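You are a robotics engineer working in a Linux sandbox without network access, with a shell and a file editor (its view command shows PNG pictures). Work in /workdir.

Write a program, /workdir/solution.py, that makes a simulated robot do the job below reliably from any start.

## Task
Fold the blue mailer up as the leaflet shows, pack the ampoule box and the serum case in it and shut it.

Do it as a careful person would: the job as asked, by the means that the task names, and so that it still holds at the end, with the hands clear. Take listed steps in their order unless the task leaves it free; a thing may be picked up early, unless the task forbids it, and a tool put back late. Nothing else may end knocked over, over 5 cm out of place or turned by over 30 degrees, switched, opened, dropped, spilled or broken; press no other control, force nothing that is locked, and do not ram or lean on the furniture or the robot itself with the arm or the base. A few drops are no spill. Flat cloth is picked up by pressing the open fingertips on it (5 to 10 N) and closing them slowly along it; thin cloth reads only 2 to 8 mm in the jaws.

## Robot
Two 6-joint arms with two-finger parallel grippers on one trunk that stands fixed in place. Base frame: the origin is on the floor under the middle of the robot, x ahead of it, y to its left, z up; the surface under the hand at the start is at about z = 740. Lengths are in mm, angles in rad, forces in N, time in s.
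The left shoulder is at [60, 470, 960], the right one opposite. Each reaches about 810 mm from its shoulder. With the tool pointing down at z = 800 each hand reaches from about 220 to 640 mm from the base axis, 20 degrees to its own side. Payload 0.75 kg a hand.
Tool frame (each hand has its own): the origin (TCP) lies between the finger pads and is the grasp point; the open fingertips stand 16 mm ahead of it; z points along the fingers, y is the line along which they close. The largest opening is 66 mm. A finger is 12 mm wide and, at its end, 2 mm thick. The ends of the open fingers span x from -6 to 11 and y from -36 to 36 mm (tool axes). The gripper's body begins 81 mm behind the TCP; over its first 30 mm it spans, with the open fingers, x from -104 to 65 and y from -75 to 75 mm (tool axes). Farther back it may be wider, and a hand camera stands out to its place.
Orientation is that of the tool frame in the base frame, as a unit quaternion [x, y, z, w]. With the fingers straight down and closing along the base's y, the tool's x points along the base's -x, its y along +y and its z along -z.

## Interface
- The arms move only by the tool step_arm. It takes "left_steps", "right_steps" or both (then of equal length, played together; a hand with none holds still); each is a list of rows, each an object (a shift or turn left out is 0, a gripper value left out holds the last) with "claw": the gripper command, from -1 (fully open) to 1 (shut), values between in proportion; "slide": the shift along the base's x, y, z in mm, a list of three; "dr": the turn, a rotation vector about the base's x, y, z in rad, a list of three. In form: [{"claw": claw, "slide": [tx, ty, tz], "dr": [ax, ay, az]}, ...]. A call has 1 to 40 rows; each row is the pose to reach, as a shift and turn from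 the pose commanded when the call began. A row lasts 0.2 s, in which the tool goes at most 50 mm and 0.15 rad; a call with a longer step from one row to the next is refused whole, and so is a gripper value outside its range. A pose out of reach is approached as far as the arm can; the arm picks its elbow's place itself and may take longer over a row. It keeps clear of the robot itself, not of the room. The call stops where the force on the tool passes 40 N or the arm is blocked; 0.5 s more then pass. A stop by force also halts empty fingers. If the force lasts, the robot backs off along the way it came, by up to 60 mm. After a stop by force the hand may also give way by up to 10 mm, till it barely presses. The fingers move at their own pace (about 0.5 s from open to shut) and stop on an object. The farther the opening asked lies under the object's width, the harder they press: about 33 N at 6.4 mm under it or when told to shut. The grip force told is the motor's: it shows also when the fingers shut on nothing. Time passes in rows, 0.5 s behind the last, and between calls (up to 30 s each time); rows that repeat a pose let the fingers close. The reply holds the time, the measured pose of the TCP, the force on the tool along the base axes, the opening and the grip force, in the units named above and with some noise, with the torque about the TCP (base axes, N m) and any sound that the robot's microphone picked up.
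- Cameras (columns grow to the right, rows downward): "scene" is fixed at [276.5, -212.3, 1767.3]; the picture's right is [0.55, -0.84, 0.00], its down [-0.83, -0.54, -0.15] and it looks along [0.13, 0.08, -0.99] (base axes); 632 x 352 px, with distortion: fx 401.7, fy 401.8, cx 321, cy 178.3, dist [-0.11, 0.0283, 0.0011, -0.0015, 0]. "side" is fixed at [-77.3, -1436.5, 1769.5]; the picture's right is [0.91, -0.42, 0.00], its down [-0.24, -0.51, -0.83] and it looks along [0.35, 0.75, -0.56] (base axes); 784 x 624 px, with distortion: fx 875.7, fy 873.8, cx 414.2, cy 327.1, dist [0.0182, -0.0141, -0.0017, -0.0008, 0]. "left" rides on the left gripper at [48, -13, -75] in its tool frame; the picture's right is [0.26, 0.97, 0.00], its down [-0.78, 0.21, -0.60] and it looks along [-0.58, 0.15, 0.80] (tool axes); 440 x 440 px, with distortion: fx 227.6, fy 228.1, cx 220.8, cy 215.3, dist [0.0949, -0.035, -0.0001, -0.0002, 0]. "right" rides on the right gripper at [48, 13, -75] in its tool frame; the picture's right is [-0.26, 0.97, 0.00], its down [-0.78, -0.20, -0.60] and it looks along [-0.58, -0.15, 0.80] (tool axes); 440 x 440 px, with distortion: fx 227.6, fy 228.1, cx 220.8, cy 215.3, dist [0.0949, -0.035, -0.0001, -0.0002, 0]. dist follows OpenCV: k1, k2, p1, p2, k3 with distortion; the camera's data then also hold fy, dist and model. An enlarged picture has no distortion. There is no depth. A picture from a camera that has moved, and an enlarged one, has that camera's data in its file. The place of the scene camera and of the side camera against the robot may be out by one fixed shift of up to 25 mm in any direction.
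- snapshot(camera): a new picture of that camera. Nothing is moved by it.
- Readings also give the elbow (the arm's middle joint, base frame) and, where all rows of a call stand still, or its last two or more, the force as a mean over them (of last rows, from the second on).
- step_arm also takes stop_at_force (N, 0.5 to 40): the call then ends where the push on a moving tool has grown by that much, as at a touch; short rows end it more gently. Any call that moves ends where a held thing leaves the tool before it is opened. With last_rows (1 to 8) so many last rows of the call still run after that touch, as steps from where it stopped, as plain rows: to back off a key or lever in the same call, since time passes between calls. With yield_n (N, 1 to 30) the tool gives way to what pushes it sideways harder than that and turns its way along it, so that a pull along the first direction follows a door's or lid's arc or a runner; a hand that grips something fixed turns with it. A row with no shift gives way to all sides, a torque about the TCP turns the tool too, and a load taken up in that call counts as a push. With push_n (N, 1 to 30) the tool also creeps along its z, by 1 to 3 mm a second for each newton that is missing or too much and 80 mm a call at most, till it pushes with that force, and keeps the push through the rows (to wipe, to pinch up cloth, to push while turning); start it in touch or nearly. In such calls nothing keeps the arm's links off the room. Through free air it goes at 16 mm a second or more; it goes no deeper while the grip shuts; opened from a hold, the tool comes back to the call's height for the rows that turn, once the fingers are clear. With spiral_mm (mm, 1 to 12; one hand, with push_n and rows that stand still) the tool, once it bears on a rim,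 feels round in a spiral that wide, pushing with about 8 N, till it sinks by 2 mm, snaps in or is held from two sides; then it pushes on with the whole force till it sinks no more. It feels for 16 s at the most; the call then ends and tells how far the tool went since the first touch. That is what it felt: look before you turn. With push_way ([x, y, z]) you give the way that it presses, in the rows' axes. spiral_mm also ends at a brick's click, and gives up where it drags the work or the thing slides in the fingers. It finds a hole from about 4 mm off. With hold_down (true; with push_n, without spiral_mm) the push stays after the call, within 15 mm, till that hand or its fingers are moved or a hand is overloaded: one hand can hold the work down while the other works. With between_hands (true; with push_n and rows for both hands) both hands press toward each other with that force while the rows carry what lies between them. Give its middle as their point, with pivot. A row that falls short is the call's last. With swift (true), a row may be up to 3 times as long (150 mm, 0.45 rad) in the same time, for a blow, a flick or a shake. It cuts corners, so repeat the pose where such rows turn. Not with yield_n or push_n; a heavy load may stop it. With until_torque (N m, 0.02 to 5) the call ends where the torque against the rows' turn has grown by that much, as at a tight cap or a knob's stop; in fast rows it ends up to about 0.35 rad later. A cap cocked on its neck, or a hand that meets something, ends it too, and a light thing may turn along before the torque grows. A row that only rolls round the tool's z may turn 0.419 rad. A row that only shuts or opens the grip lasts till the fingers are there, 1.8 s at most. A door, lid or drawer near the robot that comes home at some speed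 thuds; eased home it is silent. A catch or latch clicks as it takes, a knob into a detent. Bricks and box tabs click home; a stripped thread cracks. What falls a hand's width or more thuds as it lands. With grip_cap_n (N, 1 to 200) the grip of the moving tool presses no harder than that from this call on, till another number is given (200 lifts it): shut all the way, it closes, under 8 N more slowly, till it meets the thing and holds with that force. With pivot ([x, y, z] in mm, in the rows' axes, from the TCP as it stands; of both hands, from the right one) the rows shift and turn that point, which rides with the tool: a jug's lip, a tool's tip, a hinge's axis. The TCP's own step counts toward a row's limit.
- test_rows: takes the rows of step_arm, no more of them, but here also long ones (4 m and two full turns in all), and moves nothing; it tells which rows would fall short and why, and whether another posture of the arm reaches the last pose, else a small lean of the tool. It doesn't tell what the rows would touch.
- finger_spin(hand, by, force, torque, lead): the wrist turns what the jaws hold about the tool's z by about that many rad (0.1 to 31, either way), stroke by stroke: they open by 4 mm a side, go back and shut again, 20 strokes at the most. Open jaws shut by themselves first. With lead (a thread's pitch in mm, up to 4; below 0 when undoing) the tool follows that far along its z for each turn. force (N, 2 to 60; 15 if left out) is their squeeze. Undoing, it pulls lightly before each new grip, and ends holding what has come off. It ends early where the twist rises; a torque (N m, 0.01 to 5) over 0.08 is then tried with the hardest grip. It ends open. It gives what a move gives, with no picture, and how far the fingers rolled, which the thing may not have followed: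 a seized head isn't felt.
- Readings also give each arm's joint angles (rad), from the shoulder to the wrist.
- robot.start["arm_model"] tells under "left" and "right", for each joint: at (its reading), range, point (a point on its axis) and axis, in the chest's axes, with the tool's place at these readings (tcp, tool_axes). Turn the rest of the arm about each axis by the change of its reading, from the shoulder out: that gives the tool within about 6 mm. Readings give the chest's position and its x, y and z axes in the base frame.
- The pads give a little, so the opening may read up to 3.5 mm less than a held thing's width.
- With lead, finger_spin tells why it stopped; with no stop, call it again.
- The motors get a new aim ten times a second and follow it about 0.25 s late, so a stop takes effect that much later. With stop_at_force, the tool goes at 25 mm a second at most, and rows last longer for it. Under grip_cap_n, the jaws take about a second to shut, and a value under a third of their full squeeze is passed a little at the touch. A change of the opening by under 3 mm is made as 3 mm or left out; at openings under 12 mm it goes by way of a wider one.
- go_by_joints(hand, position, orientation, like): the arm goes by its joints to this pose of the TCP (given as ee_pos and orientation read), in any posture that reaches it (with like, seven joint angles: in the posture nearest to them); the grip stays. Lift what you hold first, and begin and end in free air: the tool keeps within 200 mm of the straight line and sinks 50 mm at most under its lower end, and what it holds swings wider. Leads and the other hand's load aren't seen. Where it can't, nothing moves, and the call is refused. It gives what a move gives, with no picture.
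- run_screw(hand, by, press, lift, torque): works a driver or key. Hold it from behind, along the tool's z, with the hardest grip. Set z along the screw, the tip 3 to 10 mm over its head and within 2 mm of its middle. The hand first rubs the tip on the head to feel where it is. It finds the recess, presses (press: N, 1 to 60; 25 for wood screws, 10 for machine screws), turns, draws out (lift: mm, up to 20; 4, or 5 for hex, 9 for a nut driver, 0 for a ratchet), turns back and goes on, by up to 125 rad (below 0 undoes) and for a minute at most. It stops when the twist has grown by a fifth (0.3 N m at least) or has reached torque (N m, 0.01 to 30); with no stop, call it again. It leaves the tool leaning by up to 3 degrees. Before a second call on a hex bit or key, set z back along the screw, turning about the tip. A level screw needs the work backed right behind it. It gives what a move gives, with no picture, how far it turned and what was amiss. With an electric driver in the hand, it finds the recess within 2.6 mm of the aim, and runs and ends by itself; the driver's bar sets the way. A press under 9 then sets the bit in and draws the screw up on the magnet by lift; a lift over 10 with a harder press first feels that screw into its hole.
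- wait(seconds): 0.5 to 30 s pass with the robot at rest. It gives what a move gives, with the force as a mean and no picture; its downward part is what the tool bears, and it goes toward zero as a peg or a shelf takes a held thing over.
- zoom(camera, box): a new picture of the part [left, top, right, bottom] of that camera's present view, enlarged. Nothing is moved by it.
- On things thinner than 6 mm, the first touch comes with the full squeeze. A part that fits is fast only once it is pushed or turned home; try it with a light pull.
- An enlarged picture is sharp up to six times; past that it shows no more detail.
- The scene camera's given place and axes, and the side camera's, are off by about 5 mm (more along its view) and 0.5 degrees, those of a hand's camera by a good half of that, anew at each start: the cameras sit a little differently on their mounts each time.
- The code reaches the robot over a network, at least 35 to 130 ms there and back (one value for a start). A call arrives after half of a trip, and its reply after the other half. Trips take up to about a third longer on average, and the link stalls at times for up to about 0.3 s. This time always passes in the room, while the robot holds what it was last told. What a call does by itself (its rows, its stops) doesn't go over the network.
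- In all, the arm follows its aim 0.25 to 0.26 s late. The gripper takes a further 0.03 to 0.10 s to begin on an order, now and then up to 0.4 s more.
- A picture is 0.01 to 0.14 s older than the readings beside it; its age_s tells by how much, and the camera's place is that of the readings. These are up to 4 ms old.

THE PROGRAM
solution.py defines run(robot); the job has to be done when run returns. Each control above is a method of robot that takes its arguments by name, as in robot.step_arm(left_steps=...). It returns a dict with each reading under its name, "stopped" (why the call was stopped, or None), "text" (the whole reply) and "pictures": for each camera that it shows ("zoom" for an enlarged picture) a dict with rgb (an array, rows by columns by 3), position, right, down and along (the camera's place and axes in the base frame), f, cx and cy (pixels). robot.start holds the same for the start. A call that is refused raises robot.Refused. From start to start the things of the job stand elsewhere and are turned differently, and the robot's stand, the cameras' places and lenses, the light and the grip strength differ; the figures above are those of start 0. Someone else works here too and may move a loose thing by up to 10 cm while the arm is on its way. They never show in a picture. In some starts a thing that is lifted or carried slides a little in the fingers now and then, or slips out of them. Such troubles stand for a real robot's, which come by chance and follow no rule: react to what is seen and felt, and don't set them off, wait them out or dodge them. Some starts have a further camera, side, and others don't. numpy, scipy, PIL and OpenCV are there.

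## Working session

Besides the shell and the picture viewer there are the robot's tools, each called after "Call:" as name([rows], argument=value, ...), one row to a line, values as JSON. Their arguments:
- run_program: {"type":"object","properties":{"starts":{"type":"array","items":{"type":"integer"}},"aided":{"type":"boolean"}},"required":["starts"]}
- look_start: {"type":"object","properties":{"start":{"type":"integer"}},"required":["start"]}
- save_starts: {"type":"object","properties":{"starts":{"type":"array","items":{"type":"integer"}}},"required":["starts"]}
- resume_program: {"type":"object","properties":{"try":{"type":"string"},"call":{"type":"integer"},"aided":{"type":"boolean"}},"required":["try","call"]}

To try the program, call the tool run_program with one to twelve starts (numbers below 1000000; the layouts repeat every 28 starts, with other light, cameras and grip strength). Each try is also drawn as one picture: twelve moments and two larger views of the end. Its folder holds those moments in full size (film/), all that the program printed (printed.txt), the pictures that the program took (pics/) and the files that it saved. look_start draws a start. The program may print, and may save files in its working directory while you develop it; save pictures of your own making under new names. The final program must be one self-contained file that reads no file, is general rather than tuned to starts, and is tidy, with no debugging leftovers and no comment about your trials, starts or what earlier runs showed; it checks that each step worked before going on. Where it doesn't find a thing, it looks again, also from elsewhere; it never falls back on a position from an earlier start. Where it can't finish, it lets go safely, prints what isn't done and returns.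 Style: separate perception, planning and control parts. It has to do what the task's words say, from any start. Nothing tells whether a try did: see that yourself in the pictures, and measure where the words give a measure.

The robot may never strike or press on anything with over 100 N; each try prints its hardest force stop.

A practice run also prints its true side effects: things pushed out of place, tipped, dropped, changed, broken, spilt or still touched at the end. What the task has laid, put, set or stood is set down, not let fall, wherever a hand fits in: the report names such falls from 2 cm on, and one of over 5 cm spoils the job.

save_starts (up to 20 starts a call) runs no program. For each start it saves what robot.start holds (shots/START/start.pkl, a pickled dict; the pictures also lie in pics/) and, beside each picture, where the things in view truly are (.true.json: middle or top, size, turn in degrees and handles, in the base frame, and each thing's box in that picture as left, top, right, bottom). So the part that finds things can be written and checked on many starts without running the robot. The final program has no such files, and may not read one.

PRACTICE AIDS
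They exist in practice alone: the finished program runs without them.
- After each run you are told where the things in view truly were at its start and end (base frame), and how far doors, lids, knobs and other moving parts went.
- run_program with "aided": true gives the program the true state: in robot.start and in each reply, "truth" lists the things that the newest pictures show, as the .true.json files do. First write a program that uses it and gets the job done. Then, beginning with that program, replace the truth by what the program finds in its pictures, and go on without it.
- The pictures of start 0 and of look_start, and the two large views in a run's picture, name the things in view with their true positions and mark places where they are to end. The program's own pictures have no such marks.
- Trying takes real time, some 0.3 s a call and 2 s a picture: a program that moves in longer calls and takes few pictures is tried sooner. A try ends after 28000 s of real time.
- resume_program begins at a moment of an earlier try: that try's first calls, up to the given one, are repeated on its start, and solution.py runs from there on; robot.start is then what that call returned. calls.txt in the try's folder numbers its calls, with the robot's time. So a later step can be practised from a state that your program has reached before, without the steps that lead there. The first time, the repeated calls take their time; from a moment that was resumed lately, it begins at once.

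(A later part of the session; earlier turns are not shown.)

```bash
cd /workdir/dev/v2; sed -n 1,300p d_plan.py
```

```text
# ====================================================================== planning

OPEN, SHUT = 66.0, 0.0
WALL_TOP = 65.0


class Unreachable(Exception):
    pass


def shell(near, far, pitch=11.0):
    """Points on the sides and ends of a tapered block between two rectangles (x0, x1, y0, y1, z)."""
    near, far, out = np.array(near, float), np.array(far, float), []
    layers = math.ceil(abs(near[4] - far[4]) / pitch) + 1
    for k, t in enumerate(np.linspace(0, 1, layers)):
        x0, x1, y0, y1, z = near + t * (far - near)
        xs, ys = (np.linspace(a, b, math.ceil(abs(b - a) / pitch) + 1) for a, b in ((x0, x1), (y0, y1)))
        out += [(x, y, z) for x in xs for y in ys if k in (0, layers - 1) or x in (x0, x1) or y in (y0, y1)]
    return np.array(out)


FINGER = np.vstack([shell((-3, 8, 0, 2, 16), (-23, 25, 5, 26, -32)), shell((-31, 31, 7, 26, -46), (-27, 27, 7, 26, -80), 16)])
PALM = np.vstack([shell((-25, 25, -75, 75, -81), (-25, 25, -75, 75, -111), 17), shell((-104, -25, -25, 25, -81), (-104, -25, -25, 25, -135), 17),
                  shell((25, 65, -25, 25, -72), (25, 65, -25, 25, -100), 17), shell((-35, 35, -35, 35, -111), (-35, 35, -35, 35, -220), 24)])


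def hull(T, opening):
    finger = FINGER + [0, opening / 2, 0]
    return apply(T, np.vstack([finger, finger * [1, -1, 1], PALM]))


def posture(hand, T):
    """The joint angles for a pose; the wrist is always bent the same way, so that it never passes through its straight line."""
    for q in ARMS[hand].solutions(T):
        if q[4] > 0 and ARMS[hand].margin(q) > 0.02:
            return q
    raise Unreachable('the %s hand cannot reach where it has to' % hand)


def off_fixtures(pts):
    """How far points are from the robot's stand, the leaflet, and the things at the table's left end."""
    x, y, z = (pts - UP * TABLE_Z).T
    return np.min([np.maximum(x - 183, z - 92), 640 + z / 4 - x, np.maximum(330 - y, z - 90)])


def ease(hand, poses):
    """How freely the arm takes the poses: 1 where it is clear of the fixtures, its full stretch, its limits and a straight wrist."""
    arm = ARMS[hand]
    try:
        path = [posture(hand, T) for T in poses]
    except Unreachable:
        return -9.0
    slack = [(arm.upper + arm.fore - np.linalg.norm(arm.links(q)[1] - arm.shoulder)) / 20 for q in path]
    return min(1.0, *slack, *(min(arm.margin(q) / 0.15, q[4] / 0.4) for q in path), *(off_fixtures(hull(T, OPEN)) / 15 for T in poses))


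def joint_line(a, b, step=0.07):
    n = max(1, math.ceil(np.max(np.abs(b - a) * [1, 1, 1, 0.6, 0.6, 0.55]) / step))
    return a + (b - a) * (np.arange(1, n + 1) / n)[:, None]


def bearing(azimuth):
    return np.array([math.cos(rad(azimuth)), math.sin(rad(azimuth)), 0.0])


def pointing(azimuth, tilt, roll, lean=0.0):
    """Tool rotation: the fingers tilt from straight down towards the azimuth and close across it (roll 0, 180) or along it (90)."""
    along = bearing(azimuth) * math.sin(rad(tilt)) - UP * math.cos(rad(tilt))
    return rot(EX, rad(lean)) @ rot(along, rad(roll)) @ axes(along, bearing(azimuth - 90))


def rest_pose(hand):
    return frame(pointing(0, 0, 180), [330, SIDE[hand] * 430, 1020])


def lookouts(hands):
    """Hands and poses from which to look over the table."""
    for x, y, roll in ((330, 430, 180), (400, 330, 90), (400, 330, 270), (300, 150, 180)):
        for hand in hands:
            yield hand, frame(pointing(0, 0, roll), [x, SIDE[hand] * y, 1020])


class Room:
    """What a hand keeps clear of on its way: the table with what stands on and round it, the mailer and the other hand."""
    MARGIN = 25.0

    def __init__(self, hand, mailer, other_hand, load):
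        self.hand, self.mailer, self.other_hand = hand, mailer, cKDTree(other_hand)
        self.load = np.zeros((0, 3)) if load is None else load.corners()

    def clearance(self, T, opening):
        pts = np.vstack([hull(T, opening), apply(T, self.load)])
        table, other = pts[:, 2].min() - TABLE_Z - 25, self.other_hand.query(pts, distance_upper_bound=80)[0].min() - 12
        return min(table, other, off_fixtures(pts), self.mailer.distance(pts).min() if self.mailer else np.inf)

    def shortfall(self, path, opening):
        """By how much a joint path comes too near to something; near its ends it may be as near as they are."""
        poses = [ARMS[self.hand].forward(q) for q in (*path[::2], path[-1])]
        have = np.array([self.clearance(T, opening) for T in poses])
        gone = np.cumsum([0] + [gap(A, B) @ np.array([1, 80]) for A, B in zip(poses, poses[1:])])
        need = np.minimum(self.MARGIN, np.minimum(have[0] + 0.1 * gone, have[-1] + 0.1 * (gone[-1] - gone)) - 3)
        return np.max(need - have)

    def route(self, start, goal, opening):
        """A joint path from one posture to another: straight if that is free, else by a wider way."""
        arm, best = ARMS[self.hand], None
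        for out, up in ((0, 0), (0, 50), (60, 30), (0, 120), (130, 40), (100, 120), (200, 100), (0, 200)):
            try:
                via = [posture(self.hand, shifted(arm.forward(q), [0, SIDE[self.hand] * out, up])) for q in (start, goal)]
            except Unreachable:
                continue
            stops = [start, *via, goal] if out or up else [start, goal]
            path = np.vstack([start] + [joint_line(a, b) for a, b in zip(stops, stops[1:])])
            found = self.shortfall(path, opening), path[1:]
            best = found if best is None or found[0] < best[0] else best
            if best[0] <= 0:
                break
        if best is None or best[0] > 18:
            raise Unreachable('the %s hand has no free way' % self.hand)
        return best[1]

    def vantages(self, focus):
        """Poses from which the hand's camera sees a point well, the best first."""
        for azimuth, tilt, distance in ((70, 23, 260), (115, 23, 260), (45, 15, 250), (90, 5, 250), (80, 15, 310), (60, 0, 290)):
            R = pointing(-SIDE[self.hand] * azimuth, tilt, 180)
            T = frame(R, focus - R @ (np.array([-0.42, 0.11 * SIDE[self.hand], 0.9]) * distance + [48, -13 * SIDE[self.hand], -75]))
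            if ease(self.hand, [T]) > 0.7 and self.clearance(T, OPEN) > self.MARGIN:
                yield T


def survey_postures(hand, mailer, count=8):
    """Postures, as unlike each other as may be, in which the hand's camera looks at the flat blank."""
    arm, found = ARMS[hand], []
    for X, Y, azimuth, tilt, roll in itertools.product((20, 130), (-20, 70), range(0, 360, 60), (10, 40), range(0, 360, 45)):
        R = pointing(azimuth, tilt, roll)
        along = R @ [-0.58, 0.15 * SIDE[hand], 0.8]
        T = frame(R, apply(mailer.T, [-SIDE[hand] * X, Y, 0]) + along / min(along[2], -0.1) * 190 - R @ [48, -13 * SIDE[hand], -75])
        if along[2] < -0.78 and T[2, 3] > TABLE_Z + 90 and 290 < T[0, 3] < 500:
            found += [q for q in arm.solutions(T) if arm.margin(q) > 0.2 and q[4] > 0.45 and abs(q[3]) < 1.3 and abs(q[5]) < 2.4]
    if len(found) < count:
        raise Unreachable('the %s hand cannot look at the mailer' % hand)
    found, chosen = np.array(found), [posture(hand, rest_pose(hand))]
    for _ in range(count):
        chosen.append(found[np.argmax(np.min([np.linalg.norm((found - q) * [2, 1, 1, 1.5, 1.5, 0.6], axis=1) for q in chosen], axis=0))])
    return sorted(chosen[1:], key=lambda q: q[5] * SIDE[hand])


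class Stroke:
    """Poses for a hand to pass, with the opening of the fingers and the force that they are to exert (one, or one for each pose).

    With a pace, the poses are corners of a path that is taken in steps of that length. The last pose is held for dwell more rows.
    settle marks an end in free air, where the arm's sag can be measured; cap limits the grip.
    A plan is a list of strokes; the first one is reached by any free way."""

    def __init__(self, poses, opening=None, push=None, pace=None, dwell=0, settle=False, cap=200):
        self.poses = poses if isinstance(poses, list) else [poses]
        self.opening, self.push, self.pace, self.dwell, self.settle, self.cap = opening, push, pace, dwell, settle, cap


class Bench:
    """The mailer as one hand works on it: plans are written for the right side and mirrored for the left hand."""

    def __init__(self, hand, mailer):
        self.hand, self.mailer, self.mirror = hand, mailer, np.diag([-SIDE[hand], 1, 1])

    def name(self, part):
        return part if part in PANELS else self.hand + ' ' + part

    def angle(self, part):
        return self.mailer.angles[self.name(part)]

    def on(self, part, point, angles):
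        """Where a point of the flat blank gets to when some creases have the given angles."""
        folded = self.mailer.placed(np.eye(4)).folded({self.name(crease): angle for crease, angle in angles.items()})
        return self.mirror @ apply(folded.frames()[self.name(part)], self.mirror @ point)

    def lift(self, part, X, Y):
        """How far a point of the flat blank has risen."""
        return self.on(part, [X, Y, 0], {})[2]

    def vec(self, v):
        return self.mailer.T[:3, :3] @ self.mirror @ np.asarray(v, float)

    def pose(self, R, tip, finger=0.0):
        """The tool's pose with a fingertip, which stands that far along the tool's y, at the given point."""
        flip = self.mirror[0, 0]
        R = self.mirror @ R @ np.diag([1, flip, 1])
        return self.mailer.T @ frame(R, self.mirror @ np.asarray(tip, float) - R @ [2.5, finger * flip, 16])


# Where a hand holds the mailer down: the point, the ways in which the fingers may stand (azimuths, tilts, roll, lean), opening, force.
HOLDS = {'outer wall': ((135, -10, 3.5), ((150, 180, 210, 240), (5, 12, 20, 28, 36), 180, 0), SHUT, 12),
         'floor side': ((55, 0, 3.5), ((180, 165, 195), (20, 28, 12, 36), 180, 0), OPEN, 15),
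         'lid': ((45, 190, 3.5), ((180, 165, 150), (20, 28, 36, 44), 180, 0), OPEN, 15),
         'floor front': ((60, -35, 3.5), ((155, 170, 140), (20, 28, 12), 180, 0), 50, 15),
         'floor back': ((25, 25, 3.5), ((180, 170), (44,), 180, 0), 30, 18),
         'inner wall': ((182, -10, 3.5), ((180, 165, 195), (32, 38, 26), 180, 0), 50, 15),
         'floor middle': ((30, -5, 3.5), ((180,), (0,), 90, 10), 44, 15),
         'wall top': ((87, -20, WALL_TOP + 1), ((170,), (30, 24), 180, 0), 36, 18),
         'wall top, aslant': ((91, -18, WALL_TOP), ((176,), (48,), 180, 0), 56, 17)}


def hold_pose(bench, hold, then=np.eye(4)):
    """The pose for a hold, and its ease there and after the move 'then'."""
    point, (azimuths, tilts, roll, lean), _, _ = HOLDS[hold]
    found = []
    for tilt, azimuth in itertools.product(tilts, azimuths):
        R = pointing(azimuth, tilt, roll, lean)
        T = bench.pose(R, point + R[:, 0] * 5.5 * np.sign(R[2, 0]))
        found.append((T, ease(bench.hand, [T, then @ T, shifted(T, UP * 110 - T[:3, 2] * 40)])))
    return max(found, key=lambda pair: pair[1])


def plan_hold(T, hold):
    opening, force = HOLDS[hold][2:]
    return [Stroke(shifted(T, UP * 100 - T[:3, 2] * 40), opening), Stroke(shifted(T, UP * 12), pace=20, settle=True),
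            Stroke([shifted(T, UP * 6), T, T, T, T], push=np.outer([0, 0, 0.3, 0.7, 1], -UP * force))]


def plan_release(T, opening=None):
    loosen = [] if opening is None else [Stroke(shifted(T, UP * 2), opening, pace=20, dwell=2)]
    return loosen + [Stroke([shifted(T, UP * 10), shifted(T, UP * 10 - T[:3, 2] * 110)], pace=20)]


def slide_moves(mailer, place):
    """Moves that take the mailer to a place, keeping it as far from the leaflet as its start and its goal allow."""
    def near_edge(T):
        return np.vstack(mailer.placed(T).outlines())[:, 0].min()

    way, first, last = line(mailer.T, place, 8, 0.04), near_edge(mailer.T), near_edge(place)
    shares = np.minimum(np.arange(1, len(way) + 1) / len(way) * (2 if last < first else 1), 1)
    return [shifted(T, EX * (first + (last - first) * share - near_edge(T))) @ inv(mailer.T) for T, share in zip(way, shares)]


def plan_slide(mailer, place):
    """For each hand the hold and its pose, and the moves that slide the mailer to a place; a hand alone only shifts it."""
    def grips(moves):
        found = {}
        for hand in HANDS:
            bench = Bench(hand, mailer)
            if not 10 < bench.angle('outer') < 80:
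                hold = 'outer wall' if bench.angle('outer') < 10 else 'wall top'
                T, freedom = hold_pose(bench, hold, moves[-1])
                found.update({hand: (hold, T)} if freedom > 0.2 else {})
        return found, moves

    both = grips(slide_moves(mailer, place))
    return both if len(both[0]) == 2 else grips(slide_moves(mailer, frame(mailer.T[:3, :3], (place[:3, 3] + mailer.T[:3, 3]) / 2)))


def plan_pry(bench, flap):
    """Breaks a flat flap's crease: one finger nicks the edge off the table, then gets under it and lifts it."""
    edge, azimuth, length, top, finger = {'inner': ((221.6, 0, 0), 180, 63, 48, 1), 'wing': ((134.8, 192, 0), 180, 53, 31, 1),
                                          'front': ((30, -121, 0), 90, 62, 39, -1)}[flap]
    R, out = pointing(azimuth, 9, 90 * finger), -bearing(azimuth)

    def at(angle, off, up=0.0):
        arc = (out * math.cos(rad(angle)) + UP * math.sin(rad(angle))) * (length + off)
        return bench.pose(R, edge - out * length + arc + UP * (1.5 + up), 33 * finger)

    plan, inward = [Stroke(at(0, 15, 80), OPEN)], -bench.vec(out)
    for cap, angles in ((4, [2, 4]), (5, np.linspace(3, top, 9))):
        plan += [Stroke(at(0, 6, 10), pace=15, dwell=2, settle=True),
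                 Stroke([at(0, 4, up) for up in (4, 0, -1.5, -1.5)], push=np.outer([0, 0, 1, 2], -UP)),
                 Stroke(at(0, 3, -1.5), 44, push=inward * 1.5 - UP * 3, dwell=4, cap=cap),
                 Stroke([at(angle, 2) for angle in angles], push=inward * 2.5, cap=cap),
                 Stroke(at(angles[-1], 10), OPEN, pace=3, dwell=2, cap=cap)]
    return plan + [Stroke(at(top, 15, 40), pace=30)]


def plan_back(bench, top):
    """Folds the back wall, with one finger under the lid's wing."""
    marks, turns = [0, 15, 80, 145], [pointing(180, 55, 90), pointing(180, 55, 90, 15), pointing(180, 45, 0), pointing(180, 45, 0, -5)]

    def at(angle):
        k = max(1, np.searchsorted(marks, angle))
        R = blend(frame(turns[k - 1]), frame(turns[k]), (angle - marks[k - 1]) / (marks[k] - marks[k - 1]))[:3, :3]
        return bench.pose(R, bench.on('lid', [100, 192, -1], {'back': angle, 'lid': min(8, angle)}) + UP * max(0, 5 - 2 * angle), 33)

    def wedge(X, Z):
        return bench.pose(turns[0], [X, 192, Z], 33)

    first, last, aside = bench.angle('back') - 12, 0.58 * top - 26, bench.vec([90, 0, 30])
    if first < 8:
        first, plan = 1, [Stroke(wedge(165, 60), OPEN), Stroke(wedge(148, 11), pace=15, settle=True), Stroke([wedge(140, 4), wedge(100, 4)], pace=5)]
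    else:
        plan = [Stroke(shifted(at(first), aside), OPEN), Stroke(at(first), pace=15)]
    angles = [angle for angle in (1, 2, 3, 4, 6, 8, 10, 12, *np.arange(15, top, 4), top) if angle >= first]
    return plan + [Stroke([at(angle) for angle in (*angles, *np.arange(top - 6, last, -6))] + [at(last)], pace=30), Stroke(shifted(at(last), aside), pace=30)]


def plan_front(bench):
    """Folds the front wall, with one finger behind it."""
    def at(tip):
        return bench.pose(pointing(90, 9, -90), tip, -33)

    def behind(angle, radius, off):
        return bench.on('front', [80, -59 - radius, 1.5 - off], {'front': angle})
```

```bash
cd /workdir/dev/v2; sed -n 300,520p d_plan.py; cat e_control.py
```

```text
        return bench.on('front', [80, -59 - radius, 1.5 - off], {'front': angle})

    low, over = np.arange(10, 60, 5), np.arange(110, 141, 5)
    return [Stroke(at([80, -135, 90]), OPEN), Stroke([at([80, -130, 30]), at([80, -128, 10])], pace=15, settle=True), Stroke(at([80, -123, 1]), pace=5),
            Stroke([at(behind(a, 62, 0) - UP * 9) for a in low], push=[bench.vec(EY) * np.interp(a, [35, 60], [3, 1]) for a in low]),
            Stroke([at(behind(a, 48, 2.5)) for a in (75, 90, 105)], pace=8),
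            Stroke([at(behind(a, 48, 2.5)) for a in over], push=[bench.vec(behind(a, 48, -1) - behind(a, 48, 2)) for a in over]),
            Stroke([at(behind(a, 48, 2.5)) for a in range(130, 59, -10)] + [at([80, -95, 45]), at([80, -95, 120])], pace=15)]


def plan_ear(bench, wall):
    """Pokes an ear in from the side and on against its wall, with shut fingers."""
    way, azimuths = (1, [175, 175, 168]) if wall == 'back' else (-1, [178, 184, 195])

    def at(angle):
        point = [89.8 + np.interp(angle, [100, 150], [38, 32]), way * (59 + np.interp(angle, [-25, 0, 100], [46, 40, 30])), -2]
        R = pointing(np.interp(angle, [0, 90, 150], azimuths), np.interp(angle, [-12, 60, 130], [52, 57, 59]), 180)
        return bench.pose(R, bench.on(wall + ' ear', point, {wall + ' ear': angle}))

    path = [at(angle) for angle in (min(-25, bench.angle(wall + ' ear') - 20), -10, *np.linspace(5, 152, 14))]
    return [Stroke(shifted(path[0], bench.vec([50, 0, 25])), SHUT), Stroke(path[0], pace=20, settle=True), Stroke(path, pace=30),
            Stroke(path[:7:-1] + [shifted(path[8], -path[8][:3, 2] * 80)], pace=30)]


def plan_cinch(bench):
    """Lays the fingers on the top edges of one side's ears and closes them: that stands both walls upright and holds the mailer."""
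    def corner(wall, angle, ear):
        return bench.on(wall + ' ear', [134.8, 108.9 if wall == 'back' else -108.9, 1.5], {wall: angle, wall + ' ear': ear})

    def across(rear, fore):
        opening, y = min(OPEN, np.linalg.norm(rear - fore) - 5), unit(rear - fore)
        R = axes(np.cross(y, np.cross(pointing(180, 70.5, 0)[:, 2], y)), -y)
        return bench.pose(R, rear - R @ [14.4, -2.5, -25], -opening / 2), opening

    back, front, back_ear, front_ear = (bench.angle(part) for part in ('back', 'front', 'back ear', 'front ear'))
    fore = corner('front', front, front_ear)
    spanned = next((a for a in np.arange(back, 95) if np.linalg.norm(corner('back', a, back_ear) - fore) < 71), 95)

    def hooked(angle, lift, up=0.0):
        rear, way = corner('back', angle, back_ear) + UP * up, fore - corner('back', spanned, back_ear)
        way[2] = fore[2] + lift + up - rear[2]
        return across(rear, rear + unit(way) * 71)[0]

    closing = [across(corner('back', a, b), corner('front', c, d))
               for a, b, c, d in dense([(spanned, back_ear, front, front_ear), (96, 100, 92, 100)], 8)[1:]]
    return [Stroke(shifted(hooked(back, 11, 45), bench.vec([30, 0, 0])), OPEN), Stroke(hooked(back, 11, 10), pace=15, settle=True),
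            Stroke([hooked(back, 11, up) for up in (5, 0, 0, 0)], push=np.outer([0, 1, 3, 4], -UP)),
            Stroke([hooked(angle, 11) for angle in np.linspace(back, spanned, 8)], push=-UP * 4),
            Stroke([hooked(spanned, lift) for lift in (7, 3, 0, -1, -1)], push=np.outer([4, 4, 5, 6, 7], -UP)),
            Stroke([T for T, _ in closing], [opening for _, opening in closing], push=np.outer(np.linspace(7.6, 12, 8), -UP))]


def under_flap(bench, outer, inner, along, off):
    """A point behind a side flap's inner wall; inner is the sum of its two upper creases."""
    return bench.on('inner', [161.1 + along, 0, 1.5 - off], {'outer': outer, 'top': inner / 2, 'inner': inner / 2})


def plan_raise_side(bench):
    """Wedges a finger deep under a side flap and swings it round the outer wall's crease, which breaks all the flap's creases."""
    def at(X, Z):
        return bench.pose(pointing(175, 52, 90), [X, -18, Z], 33)

    def swung(angle, radius):
        return at(93.2 + radius * math.cos(rad(angle)), 1.5 + radius * math.sin(rad(angle)))

    low = np.clip(bench.lift('inner', 221.6, 0) / 2, 3.5, 7)
    return [Stroke(at(255, 70), OPEN), Stroke(at(236, low + 8), pace=15, settle=True), Stroke([at(228, low), at(205, low), swung(5, 88)], pace=5),
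            Stroke([swung(angle, np.interp(angle, [10, 100, 135], [86, 85, 77])) for angle in np.linspace(8, 135, 34)]),
            Stroke([at(42, 80), at(85, 105), at(150, 115), at(220, 110)], pace=15)]


def plan_roll_side(bench):
    """Rolls a side flap over the ears, squeezes its two walls together and presses the tabs into their slots."""
    def behind(outer, inner, tilt, opening=OPEN, off=2.5):
        return bench.pose(pointing(180, tilt, 90, 14), under_flap(bench, outer, inner, 45, off), -opening / 2)

    def astride(height, opening=9.0):
        return bench.pose(pointing(180, 0, 90, 14), [96, 0, height], max(opening, 9) / 2)

    keys = [(52, 55, 8), (60, 65, 8), (75, 80, 8), (90, 100, 8), (90, 120, 5), (90, 140, 0)]
    wide, narrow = [60, 52, 45, 40], [36, 32, 28, 24, 20, 16, 12, 8, 4, 0, 0, 0]
    return [Stroke(shifted(behind(*keys[0]), bench.vec([110, -20, 30])), OPEN),
            Stroke([shifted(behind(*keys[0], off=25), UP * 20), behind(*keys[0], off=12)], pace=15, settle=True),
            Stroke([behind(*key) for key in dense(keys, 3)], pace=15),
            Stroke([behind(*keys[-1], opening) for opening in wide] + [astride(28, opening) for opening in narrow], wide + narrow, push=-UP * 2),
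            *(Stroke(astride(height), push=-UP * force, dwell=2) for height, force in ((26, 8), (24, 14), (22, 20))),
            Stroke(astride(26), 30, pace=30, dwell=3), Stroke([astride(85), shifted(astride(100), bench.vec([130, -20, 15]))], pace=20)]


def plan_seat(bench):
    """Presses a rolled wall's top strip down."""
    def at(X, Y, Z):
        return bench.pose(pointing(180, 0, 90, 14), [X, Y, Z])

    return [Stroke(at(200, -20, 110), SHUT), Stroke([at(87, 0, 100), at(87, 0, 75)], pace=20, settle=True),
            Stroke([at(87, 0, 70)] + [at(87, 0, WALL_TOP + 1)] * 5, push=np.outer([0, 0, 6, 14, 20, 20], -UP)),
            Stroke([at(87, 0, 70), at(87, 0, 100), at(200, -20, 110)], pace=25)]


def plan_pinch_fold(at, first, top, away):
    """Pinches a flap and turns it about its crease; at(angle, off) is the pose for that, drawn off the flap by so much."""
    rest = 0.55 * top
    return [Stroke(shifted(at(first, 35), away), 36), Stroke(at(first, 35), pace=25, settle=True), Stroke(at(first, 0), pace=10),
            Stroke(at(first, 0), SHUT, dwell=3), Stroke([at(angle, 0) for angle in (*np.linspace(first + 5, top, 16), *np.linspace(top, rest, 8))]),
            Stroke(at(rest, 0), 26, dwell=2), Stroke([at(rest, 32), shifted(at(rest, 32), away)], pace=20)]


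def lid_lean(bench):
    return bench.angle('back') + bench.angle('lid') - 90


def plan_tuck(bench):
    def at(angle, off):
        return bench.pose(pointing(180, 88, 0, angle + lid_lean(bench)), bench.on('tuck', [58 + off, 264.9, 1.5], {'tuck': angle}))

    return plan_pinch_fold(at, bench.angle('tuck'), 112, bench.vec([75, 0, 0]))


def plan_break_wing(bench):
    def at(angle, off):
        return bench.pose(pointing(180 - angle, 10, 180, lid_lean(bench)), bench.on('wing', [121.6, 203 + off, 1.5], {'wing': angle}))

    return plan_pinch_fold(at, bench.angle('wing'), 104, bench.vec([80, 0, 0]))


def plan_wing(bench, dwell):
    """Sweeps a wing in and squeezes it flat against the lid, so that it springs back to a right angle."""
    R = pointing(180, 72, 180)

    def at(angle, opening=OPEN):
        point = [81.6 + np.interp(angle, [60, 120], [42, 36]), np.interp(angle, [60, 120], [181, 188]), -2]
        return bench.pose(R, bench.on('wing', point, {'wing': angle}), opening / 2)

    first, aside = bench.angle('wing') - 50, bench.vec([85, 0, 20])
    squeeze = [(135, 54), (138, 42), (145, 30), (155, 21), (165, 14), (170, 10)]
    leave = [(160, 30), (140, 50), (120, OPEN), (100, OPEN), (85, OPEN), (70, OPEN)]
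    return [Stroke(shifted(at(first), aside), OPEN), Stroke(at(first), pace=20, settle=True),
            Stroke([at(angle) for angle in np.linspace(first + 10, 135, 15)]),
            Stroke([at(*key) for key in squeeze + squeeze[-1:]], [opening for _, opening in squeeze] + [SHUT], dwell=dwell),
            Stroke([at(*key) for key in leave], [opening for _, opening in leave]), Stroke(shifted(at(70), aside), pace=25)]


def plan_shut(bench):
    """Two plans: one finger pushes the lid while the other keeps the tuck bent, until that is inside; then the lid is pushed home."""
    def turn(lid):
        return pointing(180, 12, 0, np.interp(lid, [0, 50], [0, 18]))

    def on_lid(lid, Y):
        return bench.on('lid', [20, Y, -1.5], {'lid': lid})

    def span(lid, tuck):
        """The point on the tuck, and the opening and the place on the lid for the other finger."""
        point = bench.on('tuck', [20, 266.9, -1.5], {'lid': lid, 'tuck': tuck})
        ways = np.column_stack([turn(lid)[:, 1], on_lid(lid, 120) - on_lid(lid, 121)])
        opening, along = np.linalg.solve(ways[1:], (on_lid(lid, 120) - point)[1:])
        return point, np.clip(opening, 20, OPEN), 120 + along

    def forked(lid, tuck, opening=None):
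        point, needed, _ = span(lid, tuck)
        return bench.pose(turn(lid), point, -(opening or needed) / 2)

    lid, tuck = bench.angle('lid'), bench.angle('tuck')
    keys = [(lid + 3, 100)] + [key for key in ((lid + 12, 108), (35, 110), (45, 114)) if lid + 11 < key[0] < 50]
    keys = dense(keys + [(max(53, lid + 5), 122), (max(58, lid + 6), 122), (63, 122), (68, 114)], 4)
    _, opening, Y = span(*keys[-1])

    def pushing(lid, opening=OPEN):
        return bench.pose(turn(lid), on_lid(lid, Y), opening / 2)

    first, widen = forked(lid, tuck, 56), np.linspace(opening, OPEN, 3)
    guide = [Stroke(shifted(first, bench.vec([60, 15, 50])), 56), Stroke(shifted(first, UP * 30), pace=20, settle=True),
             Stroke([forked(lid, angle, 56) for angle in np.linspace(tuck, 95, 5)]),
             Stroke([forked(*key) for key in keys], [span(*key)[1] for key in keys])]
    home = [Stroke([pushing(68, opening) for opening in widen], widen), Stroke([pushing(angle) for angle in np.linspace(70, 90, 8)]),
            Stroke(pushing(90), push=-UP * 8, dwell=3), Stroke([pushing(88), pushing(60)], pace=5), Stroke(shifted(pushing(60), UP * 50), pace=20)]
    return guide, home


def plan_press_lid(bench):
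    def at(Z):
        return bench.pose(pointing(180, 0, 90, 10), [0, -42, Z])

    return [Stroke(at(140), 50), Stroke(at(105), pace=20, settle=True), Stroke(at(68), pace=6),
            Stroke([at(66), at(64), at(64), at(64)], push=np.outer([2, 5, 10, 10], -UP)), Stroke([at(66), at(120)], pace=6)]


def grasp_pose(block, way):
    """Fingers across a block's width; way tells which of its ends the hand faces, and how far the hand leans along it."""
    R = rot(UP, rad(heading(block.T) + way[0])) @ pointing(180, 0, 90, way[1])
    return frame(R, block.T[:3, 3] - R @ [2.5, 0, 16] - UP * 4)


def easiest_way(hand, block):
    def merit(way):
        T = grasp_pose(block, way)
        return ease(hand, [T, shifted(T, UP * 100)]) + 0.05 * T[0, 0] + 0.02 * way[1]

    return max(itertools.product((90, -90), (14, 5, -4)), key=merit)


def in_the_way(block):
    """Whether a block lies where the flat blank and the hands beside it have to go."""
    x, y, _ = block.corners().T
    return bool(np.any((y > -365) & (y < np.interp(x, [440, 500], [290, 175]))))


def leaves_room(block):
    """Whether a block, given in the mailer's frame, lies flat in the box and clear of the lid's flaps."""
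    X, Y, Z = block.corners().T
    return np.abs(X).max() < 76 and Y.min() > -53 and Y.max() < 60 and Z.max() < 25 and np.ptp(X) < 66


def plan_shove(bench, start, end):
    """Pushes what lies in the box away from the hand's side, with the back of the shut fingers."""
    def at(X, Z):
        return bench.pose(pointing(180, 8, 90, 14), [X, 4, Z])

    return [Stroke(at(190, 110), SHUT), Stroke([at(start + 15, 100), at(start + 15, 30)], pace=20, settle=True),
            Stroke([at(start + 12, 11), at(end + 5.5, 11), at(start + 15, 14)], pace=5), Stroke([at(start + 15, 100), at(190, 110)], pace=25)]


# ====================================================================== control

class Setback(Exception):
    """Something went wrong that a new attempt may put right."""


class Rig:
    """Both arms and the cameras. Poses and joint angles are true ones: the errors that the pictures have shown are allowed for.

    aim holds the joint readings wanted, and cmd the pose commanded, which leads the aim by the joints' sag and friction."""
    FRICTION = np.array([2.5, 18.0, 9.0, 4.0, 4.0, 4.0]) / 1000
    SAG = np.array([0.0, -22.0, -3.0, 0.0, 0.0, 0.0]) / 1000
    STIFFNESS = np.array([130.0, 250.0, 300.0, 50.0, 80.0, 10.0])

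    def __init__(self, robot, sight):
        self.robot, self.sight, self.now = robot, sight, robot.start
        self.cmd = {h: self.read_pose(h) for h in HANDS}
        self.aim = {h: self.read_joints(h) for h in HANDS}
        self.bias = {h: self.SAG.copy() for h in HANDS}
        self.way = {h: np.zeros(6) for h in HANDS}
        self.cap = {h: 200 for h in HANDS}
        self.load = {h: None for h in HANDS}
        self.scene = self.snapshot('scene')

    def read_pose(self, hand):
        return frame(Rot.from_quat(self.now[hand + '_orientation']).as_matrix(), self.now[hand + '_ee_pos'])

    def read_joints(self, hand):
        return np.delete(np.array(self.now[hand + '_joint angles']), 2)

    def opening(self, hand):
        return self.now[hand + '_opening']

    def pose(self, hand):
        return ARMS[hand].forward(self.read_joints(hand) + self.sight.offset[hand])

    def joints(self, hand):
        return self.aim[hand] + self.sight.offset[hand]

    def target(self, hand):
        return ARMS[hand].forward(self.joints(hand))

    def room(self, hand):
        other = OTHER[hand]
        return Room(hand, self.sight.mailer, hull(self.pose(other), self.opening(other)), self.load[hand])

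    def rows(self, hand, path, opening=None):
        """For each posture: the readings aimed at, the way in which each joint drags, the pose to command and the opening."""
        out, last, way = [], self.aim[hand], self.way[hand]
        for q, width in zip(path - self.sight.offset[hand], np.broadcast_to(opening, len(path))):
            way, last = np.clip(way + (q - last) / 0.002, -1, 1), q
            out.append((q, way, ARMS[hand].forward(q + self.bias[hand] + way * self.FRICTION), width))
        return out

    def stroke_rows(self, hand, stroke):
        poses = polyline(self.target(hand), stroke.poses, stroke.pace) if stroke.pace else stroke.poses
        path = np.array([posture(hand, T) for T in poses])
        if stroke.push is not None:
            path += [ARMS[hand].torques(q, force) / self.STIFFNESS for q, force in zip(path, np.broadcast_to(stroke.push, (len(path), 3)))]
        rows = self.rows(hand, path, stroke.opening)
        return rows + rows[-1:] * stroke.dwell

    def step(self, hand, T, opening):
        row = {'slide': (T[:3, 3] - self.cmd[hand][:3, 3]).tolist(), 'dr': rotvec(T[:3, :3] @ self.cmd[hand][:3, :3].T).tolist()}
        return row if opening is None else {**row, 'claw': float(np.clip(1 - opening / 33, -1, 1))}

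    def play(self, rows, cap=200):
        """Plays rows of equal number for one hand or both, in as many calls as that takes."""
        rows = {hand: list(part) for hand, part in rows.items()}
        while any(rows.values()):
            last, steps, taken = dict(self.cmd), {hand: [] for hand in rows}, 0
            for together in zip(*rows.values()):
                parts = max(len(line(last[hand], row[2], 49.0, 0.148)) for hand, row in zip(rows, together))
                if taken and any(len(part) + parts > 40 for part in steps.values()):
                    break
                for hand, (_, _, T, opening) in zip(rows, together):
                    steps[hand] += [self.step(hand, blend(last[hand], T, (k + 1) / parts), opening) for k in range(parts)]
                    last[hand] = T
                taken += 1
            options = {'grip_cap_n': cap} if any(self.cap[hand] != cap for hand in rows) else {}
            self.now = self.robot.step_arm(**{hand + '_steps': part for hand, part in steps.items()}, **options)
            for hand, part in rows.items():
                self.aim[hand], self.way[hand], self.cmd[hand], _ = part[taken - 1]
                self.cap[hand] = cap
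            if self.now['stopped']:
                taken = self.after_stop(rows, taken)
            rows = {hand: part[taken:] for hand, part in rows.items()}

    def after_stop(self, rows, taken):
        """The number of rows done, where the stop was only for a flap that got away from the fingers."""
        for hand in rows:
            self.aim[hand], self.cmd[hand] = self.read_joints(hand), self.read_pose(hand)
        if 'left the tool' not in self.now['stopped'] or any(self.load[hand] is not None for hand in rows):
            raise Setback(self.now['stopped'])
        return max(1, int(np.argmin([np.linalg.norm(row[0] - self.aim[hand]) for row in rows[hand][:taken]])))

    def settle(self, hand, gain):
        """In free air, takes what is left of the joints' error into their bias."""
        self.bias[hand] = np.clip(self.bias[hand] + gain * (self.aim[hand] - self.read_joints(hand)), -0.06, 0.06)

    def perform(self, hand, strokes):
        for stroke in strokes:
            self.play({hand: self.stroke_rows(hand, stroke)}, stroke.cap)
            if stroke.settle:
                self.settle(hand, 0.7)

    def swing(self, hand, path, opening=None):
        self.play({hand: self.rows(hand, path, opening)})
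        self.settle(hand, 0.4)

    def travel(self, hand, T, opening=None):
        """Goes to a pose by a free way."""
        if gap(self.target(hand), T) @ np.array([1, 100]) > 1:
            self.swing(hand, self.room(hand).route(self.joints(hand), posture(hand, T), max(self.opening(hand), opening or 0)), opening)

    def approach(self, hand, plan):
        """Makes sure that a plan is within reach, and goes to its start."""
        for stroke in plan:
            for T in stroke.poses:
                posture(hand, T)
        self.travel(hand, plan[0].poses[0], plan[0].opening)

    def anchor(self, hand):
        """Goes to the rest pose by the joints, after which the commanded pose is known exactly."""
        q = posture(hand, rest_pose(hand)) - self.sight.offset[hand]
        T = ARMS[hand].forward(q)
        self.now = self.robot.go_by_joints(hand=hand, position=T[:3, 3].tolist(), orientation=Rot.from_matrix(T[:3, :3]).as_quat().tolist(),
                                           like=np.insert(q, 2, 0.0).tolist())
        self.cmd[hand], self.aim[hand] = T, q

    def wait(self, seconds):
        self.now = self.robot.wait(seconds=seconds)

    def snapshot(self, name):
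        return Camera(self.robot.snapshot(camera=name)['pictures'][name])

    def view(self, name):
        return View(name, self.snapshot(name), self.sight.grey[name], self.read_joints(name) if name in HANDS else None)

    def overview(self, pts, margin=25):
        """The scene camera's picture, enlarged round the points."""
        pts = np.vstack([pts + corner * 2 * margin for corner in Block.CORNERS])
        box = self.scene.box_round(pts, self.scene.T @ nudge(self.sight.mount['scene']))
        return View('scene', Camera(self.robot.zoom(camera='scene', box=box)['pictures']['zoom']), self.sight.grey['scene'])
```

```bash
cd /workdir/dev/v2; cat f_job.py
```

```text
# ====================================================================== the job

NEAR_PLACE, FAR_PLACE = lying(322, -70, TABLE_Z, -90), lying(380, -60, TABLE_Z, -90)
SPARE_PLACES = {'left': lying(555, 245, TABLE_Z, 45), 'right': lying(400, -470, TABLE_Z, 0)}
WALLS = ('back', 'front')


class Failed(Exception):
    pass


def within(A, B, distance, angle):
    apart = gap(A, B)
    return apart[0] < distance and apart[1] < rad(angle)


class Job:
    """The steps of the job. Each is looked at when it is done, and done again where it has not worked."""

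    def __init__(self, robot):
        self.sight = Sight()
        self.rig = Rig(robot, self.sight)
        self.place = NEAR_PLACE
        self.holds = {}
        self.held_at = None

    def stages(self):
        return [('finding the mailer', self.survey), ('making room', self.make_room), ('easing the side flaps', self.ease_flaps),
                ('raising the back wall', self.raise_back), ('folding the front wall', self.fold_front), ('folding the back wall', self.fold_back),
                ('folding the ears in', self.fold_ears), ('rolling the right wall', lambda: self.roll_side('right', 'ears')),
                ('rolling the left wall', lambda: self.roll_side('left', 'wall top')),
                ('packing the ampoule box', self.pack_ampoules), ('packing the serum case', self.pack_serum),
                ("folding the lid's flaps", self.fold_lid_flaps), ('shutting the lid', self.shut)]

    def bench(self, hand):
        return Bench(hand, self.sight.mailer)

    # ------------------------------------------------------------------ looking

    def overview(self):
        return self.rig.overview(np.vstack(self.sight.mailer.outlines()))

    def find_blank(self):
        view = self.rig.view('scene')
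        mailer, share = self.sight.search(view, Mailer(FAR_PLACE))
        if share < 0.4:
            raise Setback('the flat mailer is not in sight')
        self.sight.mailer = self.sight.refine([view], mailer, 10, {}, [6, 4, 3]).mailer

    def survey(self):
        """Finds the flat blank, and measures the errors of the arms and cameras by looking at it from many sides."""
        rig, sight = self.rig, self.sight
        for hand in HANDS:
            rig.anchor(hand)
        sight.grey['scene'] = table_colour([rig.snapshot('scene')])
        for _ in self.attempts(4):
            with self.guarded():
                self.find_blank()
                views = [self.overview()]
                for hand in HANDS:
                    shots = []
                    for q in survey_postures(hand, sight.mailer):
                        rig.swing(hand, joint_line(rig.joints(hand), q), OPEN)
                        shots.append((rig.snapshot(hand), rig.read_joints(hand)))
                    rig.swing(hand, joint_line(rig.joints(hand), posture(hand, rest_pose(hand))))
                    sight.grey[hand] = table_colour([cam for cam, _ in shots])
                    views += [View(hand, cam, sight.grey[hand], joints) for cam, joints in shots]
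                if sight.calibrate(views + [self.overview()]):
                    return

    def look(self, hand, parts=()):
        """Measures the mailer with the scene camera and a free hand's; the named creases may stand anywhere."""
        bench, views = self.bench(hand), []
        names, doubts = [bench.name(part) for part in parts], [crease_ways(bench.name(part)) for part in parts]
        for T in self.rig.room(hand).vantages(self.sight.mailer.middle(names or ['base'])):
            self.rig.travel(hand, T, OPEN)
            views = (views or [self.overview()]) + [self.rig.view(hand)]
            fit = self.sight.follow(views, bench.mailer, doubts, lambda: self.rig.view('scene'))
            self.sight.mailer = fit.mailer if fit.share() > 0.5 else bench.mailer
            if fit.sure(names) or len(views) > 3:
                break
        if not views or fit.share() < 0.5:
            raise Setback('the mailer is not clearly seen')

    def check_unmoved(self):
        mailer = self.sight.mailer
        fit = self.sight.follow([self.overview()], mailer, [], lambda: self.rig.view('scene'))
        if fit.share() > 0.5 and not within(fit.mailer.T, mailer.T, 7, 3):
            self.sight.mailer = fit.mailer
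            raise Setback('the mailer has moved')

    def find(self, name):
        """Looks for a thing to pack from one place after another."""
        for hand, T in lookouts(HANDS if name == 'ampoule box' else HANDS[::-1]):
            self.rig.travel(hand, T, OPEN)
            views = [self.rig.view('scene'), self.rig.view(hand)]
            near = self.sight.spot(views, name)
            block = None if near is None else self.sight.block(views, name, near)
            if block is not None:
                return block
            self.rig.travel(hand, rest_pose(hand))
        raise Setback('the %s is not in sight' % name)

    def inspect(self, hand, name, near):
        block = self.sight.block([self.rig.overview(near[None], 80), self.rig.view(hand)], name, near)
        if block is None:
            raise Setback('the %s is not where it was' % name)
        return block

    # ------------------------------------------------------------------ attempts

    def attempts(self, count):
        self.trouble = 'it did not come out right'
        yield from range(count)
        raise Failed(self.trouble)

    @contextlib.contextmanager
    def guarded(self):
        """After a setback, takes the hands away, so that the attempt can be made again."""
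        try:
            yield
        except (Setback, Unreachable) as trouble:
            self.trouble = str(trouble)
            self.withdraw()

    def withdraw(self):
        """Lets go and takes both hands to their rest poses."""
        rig = self.rig
        for hand in sorted(HANDS, key=lambda hand: hand in self.holds):
            self.holds.pop(hand, None)
            rig.load[hand] = None
            for _ in range(3):
                with contextlib.suppress(Setback, Unreachable):
                    if rig.room(hand).clearance(rig.pose(hand), rig.opening(hand)) < 15:
                        rig.perform(hand, plan_release(rig.pose(hand), rig.opening(hand) + 12))
                    rig.travel(hand, rest_pose(hand), OPEN)
                    rig.anchor(hand)
                    break

    # ------------------------------------------------------------------ holding and moving the mailer

    def release(self, hand):
        hold = self.holds.pop(hand, None)
        if hold:
            self.rig.perform(hand, plan_release(self.rig.pose(hand), 50 if hold == 'ears' else None))
        if hold == 'ears':
            self.expect(hand, {'back ear': 77, 'front ear': 75})
        self.rig.travel(hand, rest_pose(hand), OPEN)

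    def release_both(self):
        for hand in sorted(HANDS, key=lambda hand: hand in self.holds):
            self.release(hand)

    def press(self, hand, hold, T):
        plan = plan_hold(T, hold)
        self.rig.approach(hand, plan)
        if not self.holds:
            self.check_unmoved()
        self.rig.perform(hand, plan[1:])
        self.holds[hand], self.held_at = hold, self.sight.mailer.T

    def square(self, distance=18, angle=6):
        """Slides the mailer to its place under both hands, if it is farther from there than given."""
        for _ in range(4):
            if within(self.sight.mailer.T, self.place, distance, angle):
                return
            self.release_both()
            grips, moves = plan_slide(self.sight.mailer, self.place)
            if not grips:
                return
            for hand, (hold, T) in grips.items():
                self.press(hand, hold, T)
            self.rig.play({hand: self.rig.stroke_rows(hand, Stroke([move @ T for move in moves], push=-UP * 12)) for hand, (_, T) in grips.items()})
            self.sight.mailer = self.sight.mailer.placed(moves[-1] @ self.sight.mailer.T)
            self.release_both()
            self.look('right')

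    def move_to(self, place):
        self.place = place
        for _ in self.attempts(4):
            with self.guarded():
                self.look('right')
                return self.square(9, 3)

    def hold(self, hand, hold):
        """Has one hand hold the mailer in the given way, unless it already does."""
        if self.holds != {hand: hold} or not within(self.held_at, self.sight.mailer.T, 9, 4):
            self.release_both()
            self.square()
            if hold == 'ears':
                self.cinch(hand)
            else:
                self.press(hand, hold, hold_pose(self.bench(hand), hold)[0])

    def cinch(self, hand):
        self.hold(OTHER[hand], 'floor middle')
        self.look(hand, WALLS)
        self.work(hand, plan_cinch, {'back': 86, 'front': 90, 'back ear': 100, 'front ear': 100})
        self.holds[hand] = 'ears'
        self.release(OTHER[hand])
        self.look(OTHER[hand], WALLS)
        if min(self.sight.mailer.angles[wall] for wall in WALLS) < 80:
            raise Setback('the walls do not stand upright')

    # ------------------------------------------------------------------ folding

    def expect(self, hand, angles):
        bench = self.bench(hand)
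        self.sight.mailer = bench.mailer.folded({bench.name(part): angle for part, angle in angles.items()})

    def work(self, hand, planner, outcome, *args):
        plan = planner(self.bench(hand), *args)
        self.rig.approach(hand, plan)
        self.rig.perform(hand, plan[1:])
        self.expect(hand, outcome)

    def fold(self, hand, hold, parts, done, act, count=5):
        """While the other hand holds the mailer, the hand acts on the named creases until a look shows that they are done."""
        for attempt in self.attempts(count + 1):
            with self.guarded():
                self.hold(OTHER[hand], hold)
                self.look(hand, parts)
                if done(self.bench(hand)):
                    return
                if attempt < count and within(self.held_at, self.sight.mailer.T, 9, 4):
                    act(self.bench(hand))

    def ease_flap(self, hand, hold):
        self.fold(hand, hold, ['outer'], lambda bench: bench.lift('inner', 221.6, 0) > 8,
                  lambda bench: self.work(hand, plan_pry, {'top': 8, 'inner': 4}, 'inner'))

    def ease_flaps(self):
        for hand in HANDS:
            self.ease_flap(hand, 'floor side')

    def raise_back(self):
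        for _ in self.attempts(3):
            if self.bench('right').lift('wing', 134.8, 192) < 7:
                self.fold('right', 'lid', ['wing'], lambda bench: bench.lift('wing', 134.8, 192) > 7,
                          lambda bench: self.work('right', plan_pry, {'wing': 12}, 'wing'))
            self.fold('right', 'floor front', ['back', 'wing'], lambda bench: bench.angle('back') > 24 or bench.lift('wing', 134.8, 192) < 5,
                      lambda bench: self.work('right', plan_back, {'back': 35}, 96))
            if self.sight.mailer.angles['back'] > 24:
                return self.move_to(FAR_PLACE)

    def fold_front(self):
        def act(bench):
            if bench.angle('front') < 7:
                self.work('right', plan_pry, {'front': 14}, 'front')
            else:
                self.work('right', plan_front, {'front': 69})

        self.fold('right', 'floor back', ['front'], lambda bench: bench.angle('front') > 58, act, 7)

    def fold_back(self):
        self.fold('right', 'inner wall', ['back', 'wing'], lambda bench: bench.angle('back') > 56,
                  lambda bench: self.work('right', plan_back, {'back': 65}, 142))

    def fold_ears(self):
        for hand, wall in itertools.product(HANDS[::-1], WALLS):
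            self.fold(hand, 'floor middle', [wall, wall + ' ear'], lambda bench: bench.angle(wall + ' ear') > 64,
                      lambda bench: self.work(hand, plan_ear, {wall + ' ear': 75}, wall))

    def roll_side(self, hand, hold):
        def rolled(bench):
            return bench.angle('outer') > 84 and bench.angle('top') + bench.angle('inner') > 165

        def act(bench):
            if bench.lift('inner', 221.6, 0) < 5:
                self.work(hand, plan_pry, {'top': 8, 'inner': 4}, 'inner')
            elif bench.angle('outer') < 35:
                self.work(hand, plan_raise_side, {'outer': 48, 'top': 38, 'inner': 14})
            else:
                self.work(hand, plan_roll_side, {'outer': 90, 'top': 86, 'inner': 94, 'back ear': 90, 'front ear': 90, 'back': 88, 'front': 89})
                self.work(hand, plan_seat, {})

        self.fold(hand, hold, ['outer'], rolled, act, 7)

    def fold_wing(self, hand):
        def act(bench):
            if hand == 'left' and bench.angle('wing') < 35:
                self.work(hand, plan_break_wing, {'wing': 54})
            else:
                self.work(hand, plan_wing, {'wing': 95}, 2 if bench.angle('wing') < 70 else 25)

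        self.fold(hand, 'wall top, aslant', ['lid', 'wing'], lambda bench: bench.angle('wing') > 86, act, 6)

    def fold_lid_flaps(self):
        self.fold_wing('left')
        self.fold('right', 'wall top, aslant', ['lid', 'tuck'], lambda bench: bench.angle('tuck') > 45,
                  lambda bench: self.work('right', plan_tuck, {'tuck': 56}))
        self.fold_wing('right')

    def shut(self):
        for _ in self.attempts(4):
            with self.guarded():
                if self.sight.mailer.angles['lid'] > 72:
                    self.work('right', plan_press_lid, {'lid': 90})
                else:
                    self.close_lid()
                self.release_both()
                self.rig.wait(5)
                self.look('right', ['lid', 'tuck'])
                if self.sight.mailer.angles['lid'] > 86:
                    return

    def close_lid(self):
        self.hold('left', 'wall top, aslant')
        self.look('right', ['lid', 'tuck'])
        guide, home = plan_shut(self.bench('right'))
        self.rig.approach('right', guide + home)
        self.rig.perform('right', guide[1:])
        self.rig.perform('left', plan_release(self.rig.pose('left')))
        self.holds.clear()
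        self.rig.perform('right', home)
        self.sight.mailer = self.sight.mailer.folded({'lid': 90, 'tuck': 90, 'left wing': 90, 'right wing': 90})

    # ------------------------------------------------------------------ the things to pack

    def pick(self, name):
        """Grips a thing and lifts it a little; gives the hand that holds it."""
        rig, block = self.rig, self.find(name)
        hand = 'left' if block.T[1, 3] > self.sight.mailer.T[1, 3] else 'right'
        self.release(OTHER[hand])
        way = easiest_way(hand, block)
        opening = OPEN if self.sight.mailer.distance(block.T[None, :3, 3])[0] > 20 else block.size[1] + 8
        rig.travel(hand, shifted(grasp_pose(block, way), UP * 90), opening)
        for height in (30, 0):
            seen = self.inspect(hand, name, block.T[:3, 3]).facing(block)
            if not within(seen.T, block.T, 30, 25):
                raise Setback('the %s has moved' % name)
            block = seen
            rig.perform(hand, [Stroke(shifted(grasp_pose(block, way), UP * height), pace=10, settle=height > 0)])
        rig.perform(hand, [Stroke(grasp_pose(block, way), block.size[1] - 6, dwell=4)])
        rig.load[hand] = Block(inv(rig.pose(hand)) @ block.T, block.size)
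        self.check_grip(hand)
        return hand

    def check_grip(self, hand):
        if abs(self.rig.opening(hand) - self.rig.load[hand].size[1]) > 4.5:
            raise Setback('the %s hand holds nothing' % hand)

    def set_down(self, hand, place, height):
        """Carries the load at the given height over the table, and sets it down on a place."""
        rig, load = self.rig, self.rig.load[hand]
        goals = [shifted(place, UP * load.size[2] / 2) @ lying(0, 0, 0, turn) @ inv(load.T) for turn in (0, 180)]
        T = max(goals, key=lambda T: ease(hand, [T, shifted(T, UP * height)]) + 0.5 * T[0, 0])
        rig.perform(hand, [Stroke(shifted(rig.target(hand), UP * height), pace=15)])
        self.check_grip(hand)
        rig.travel(hand, shifted(T, UP * height))
        rig.perform(hand, [Stroke(shifted(T, UP * (height - 20)), pace=10, settle=True)])
        self.check_grip(hand)
        rig.perform(hand, [Stroke(shifted(T, UP * 8), pace=12), Stroke(T, pace=4)])
        rig.load[hand] = None
        rig.perform(hand, [Stroke(T, rig.opening(hand) + 7, dwell=3), Stroke(shifted(T, UP * 40), pace=10), Stroke(shifted(T, UP * 100), pace=25)])

    def make_room(self):
        """Sets aside what lies where the blank and the hands have to go, and slides the blank within reach of both hands."""
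        for name in GOODS:
            for _ in self.attempts(5):
                with self.guarded():
                    if not in_the_way(self.find(name)):
                        break
                    hand = self.pick(name)
                    self.set_down(hand, SPARE_PLACES[hand], 70)
                    self.release(hand)
        self.move_to(NEAR_PLACE)

    def packed(self, hand, name, X):
        """Where a thing lies in the box, in the mailer's frame."""
        block = self.inspect(hand, name, apply(self.sight.mailer.T, [X, 4, 12]))
        return Block(inv(self.sight.mailer.T) @ block.T, block.size)

    def pack(self, name, X):
        for _ in self.attempts(6):
            with self.guarded():
                self.release_both()
                self.square()
                self.look('left' if X < 0 else 'right')
                hand = self.pick(name)
                self.set_down(hand, self.sight.mailer.T @ lying(X, 4, BOARD, 90), 100)
                block = self.packed(hand, name, X)
                if leaves_room(block):
                    return block

    def pack_ampoules(self):
        block = self.pack('ampoule box', -27)
        for _ in self.attempts(4):
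            with self.guarded():
                self.release('left')
                self.look('right')
                self.work('right', plan_shove, {}, block.corners()[:, 0].max(), -18)
                self.look('right')
                block = self.packed('right', 'ampoule box', -44)
                if block.corners()[:, 0].max() < -11:
                    return

    def pack_serum(self):
        self.pack('serum case', 24)


def run(robot):
    job = Job(robot)
    stages = job.stages()
    for number, (name, stage) in enumerate(stages):
        try:
            stage()
        except (Failed, Setback, Unreachable, robot.Refused) as trouble:
            print('Stopped while %s: %s.' % (name, trouble))
            print('Not done: %s.' % '; '.join(name for name, _ in stages[number:]))
            break
    else:
        print('The mailer is folded, packed and shut.')
    with contextlib.suppress(robot.Refused):
        job.withdraw()
```

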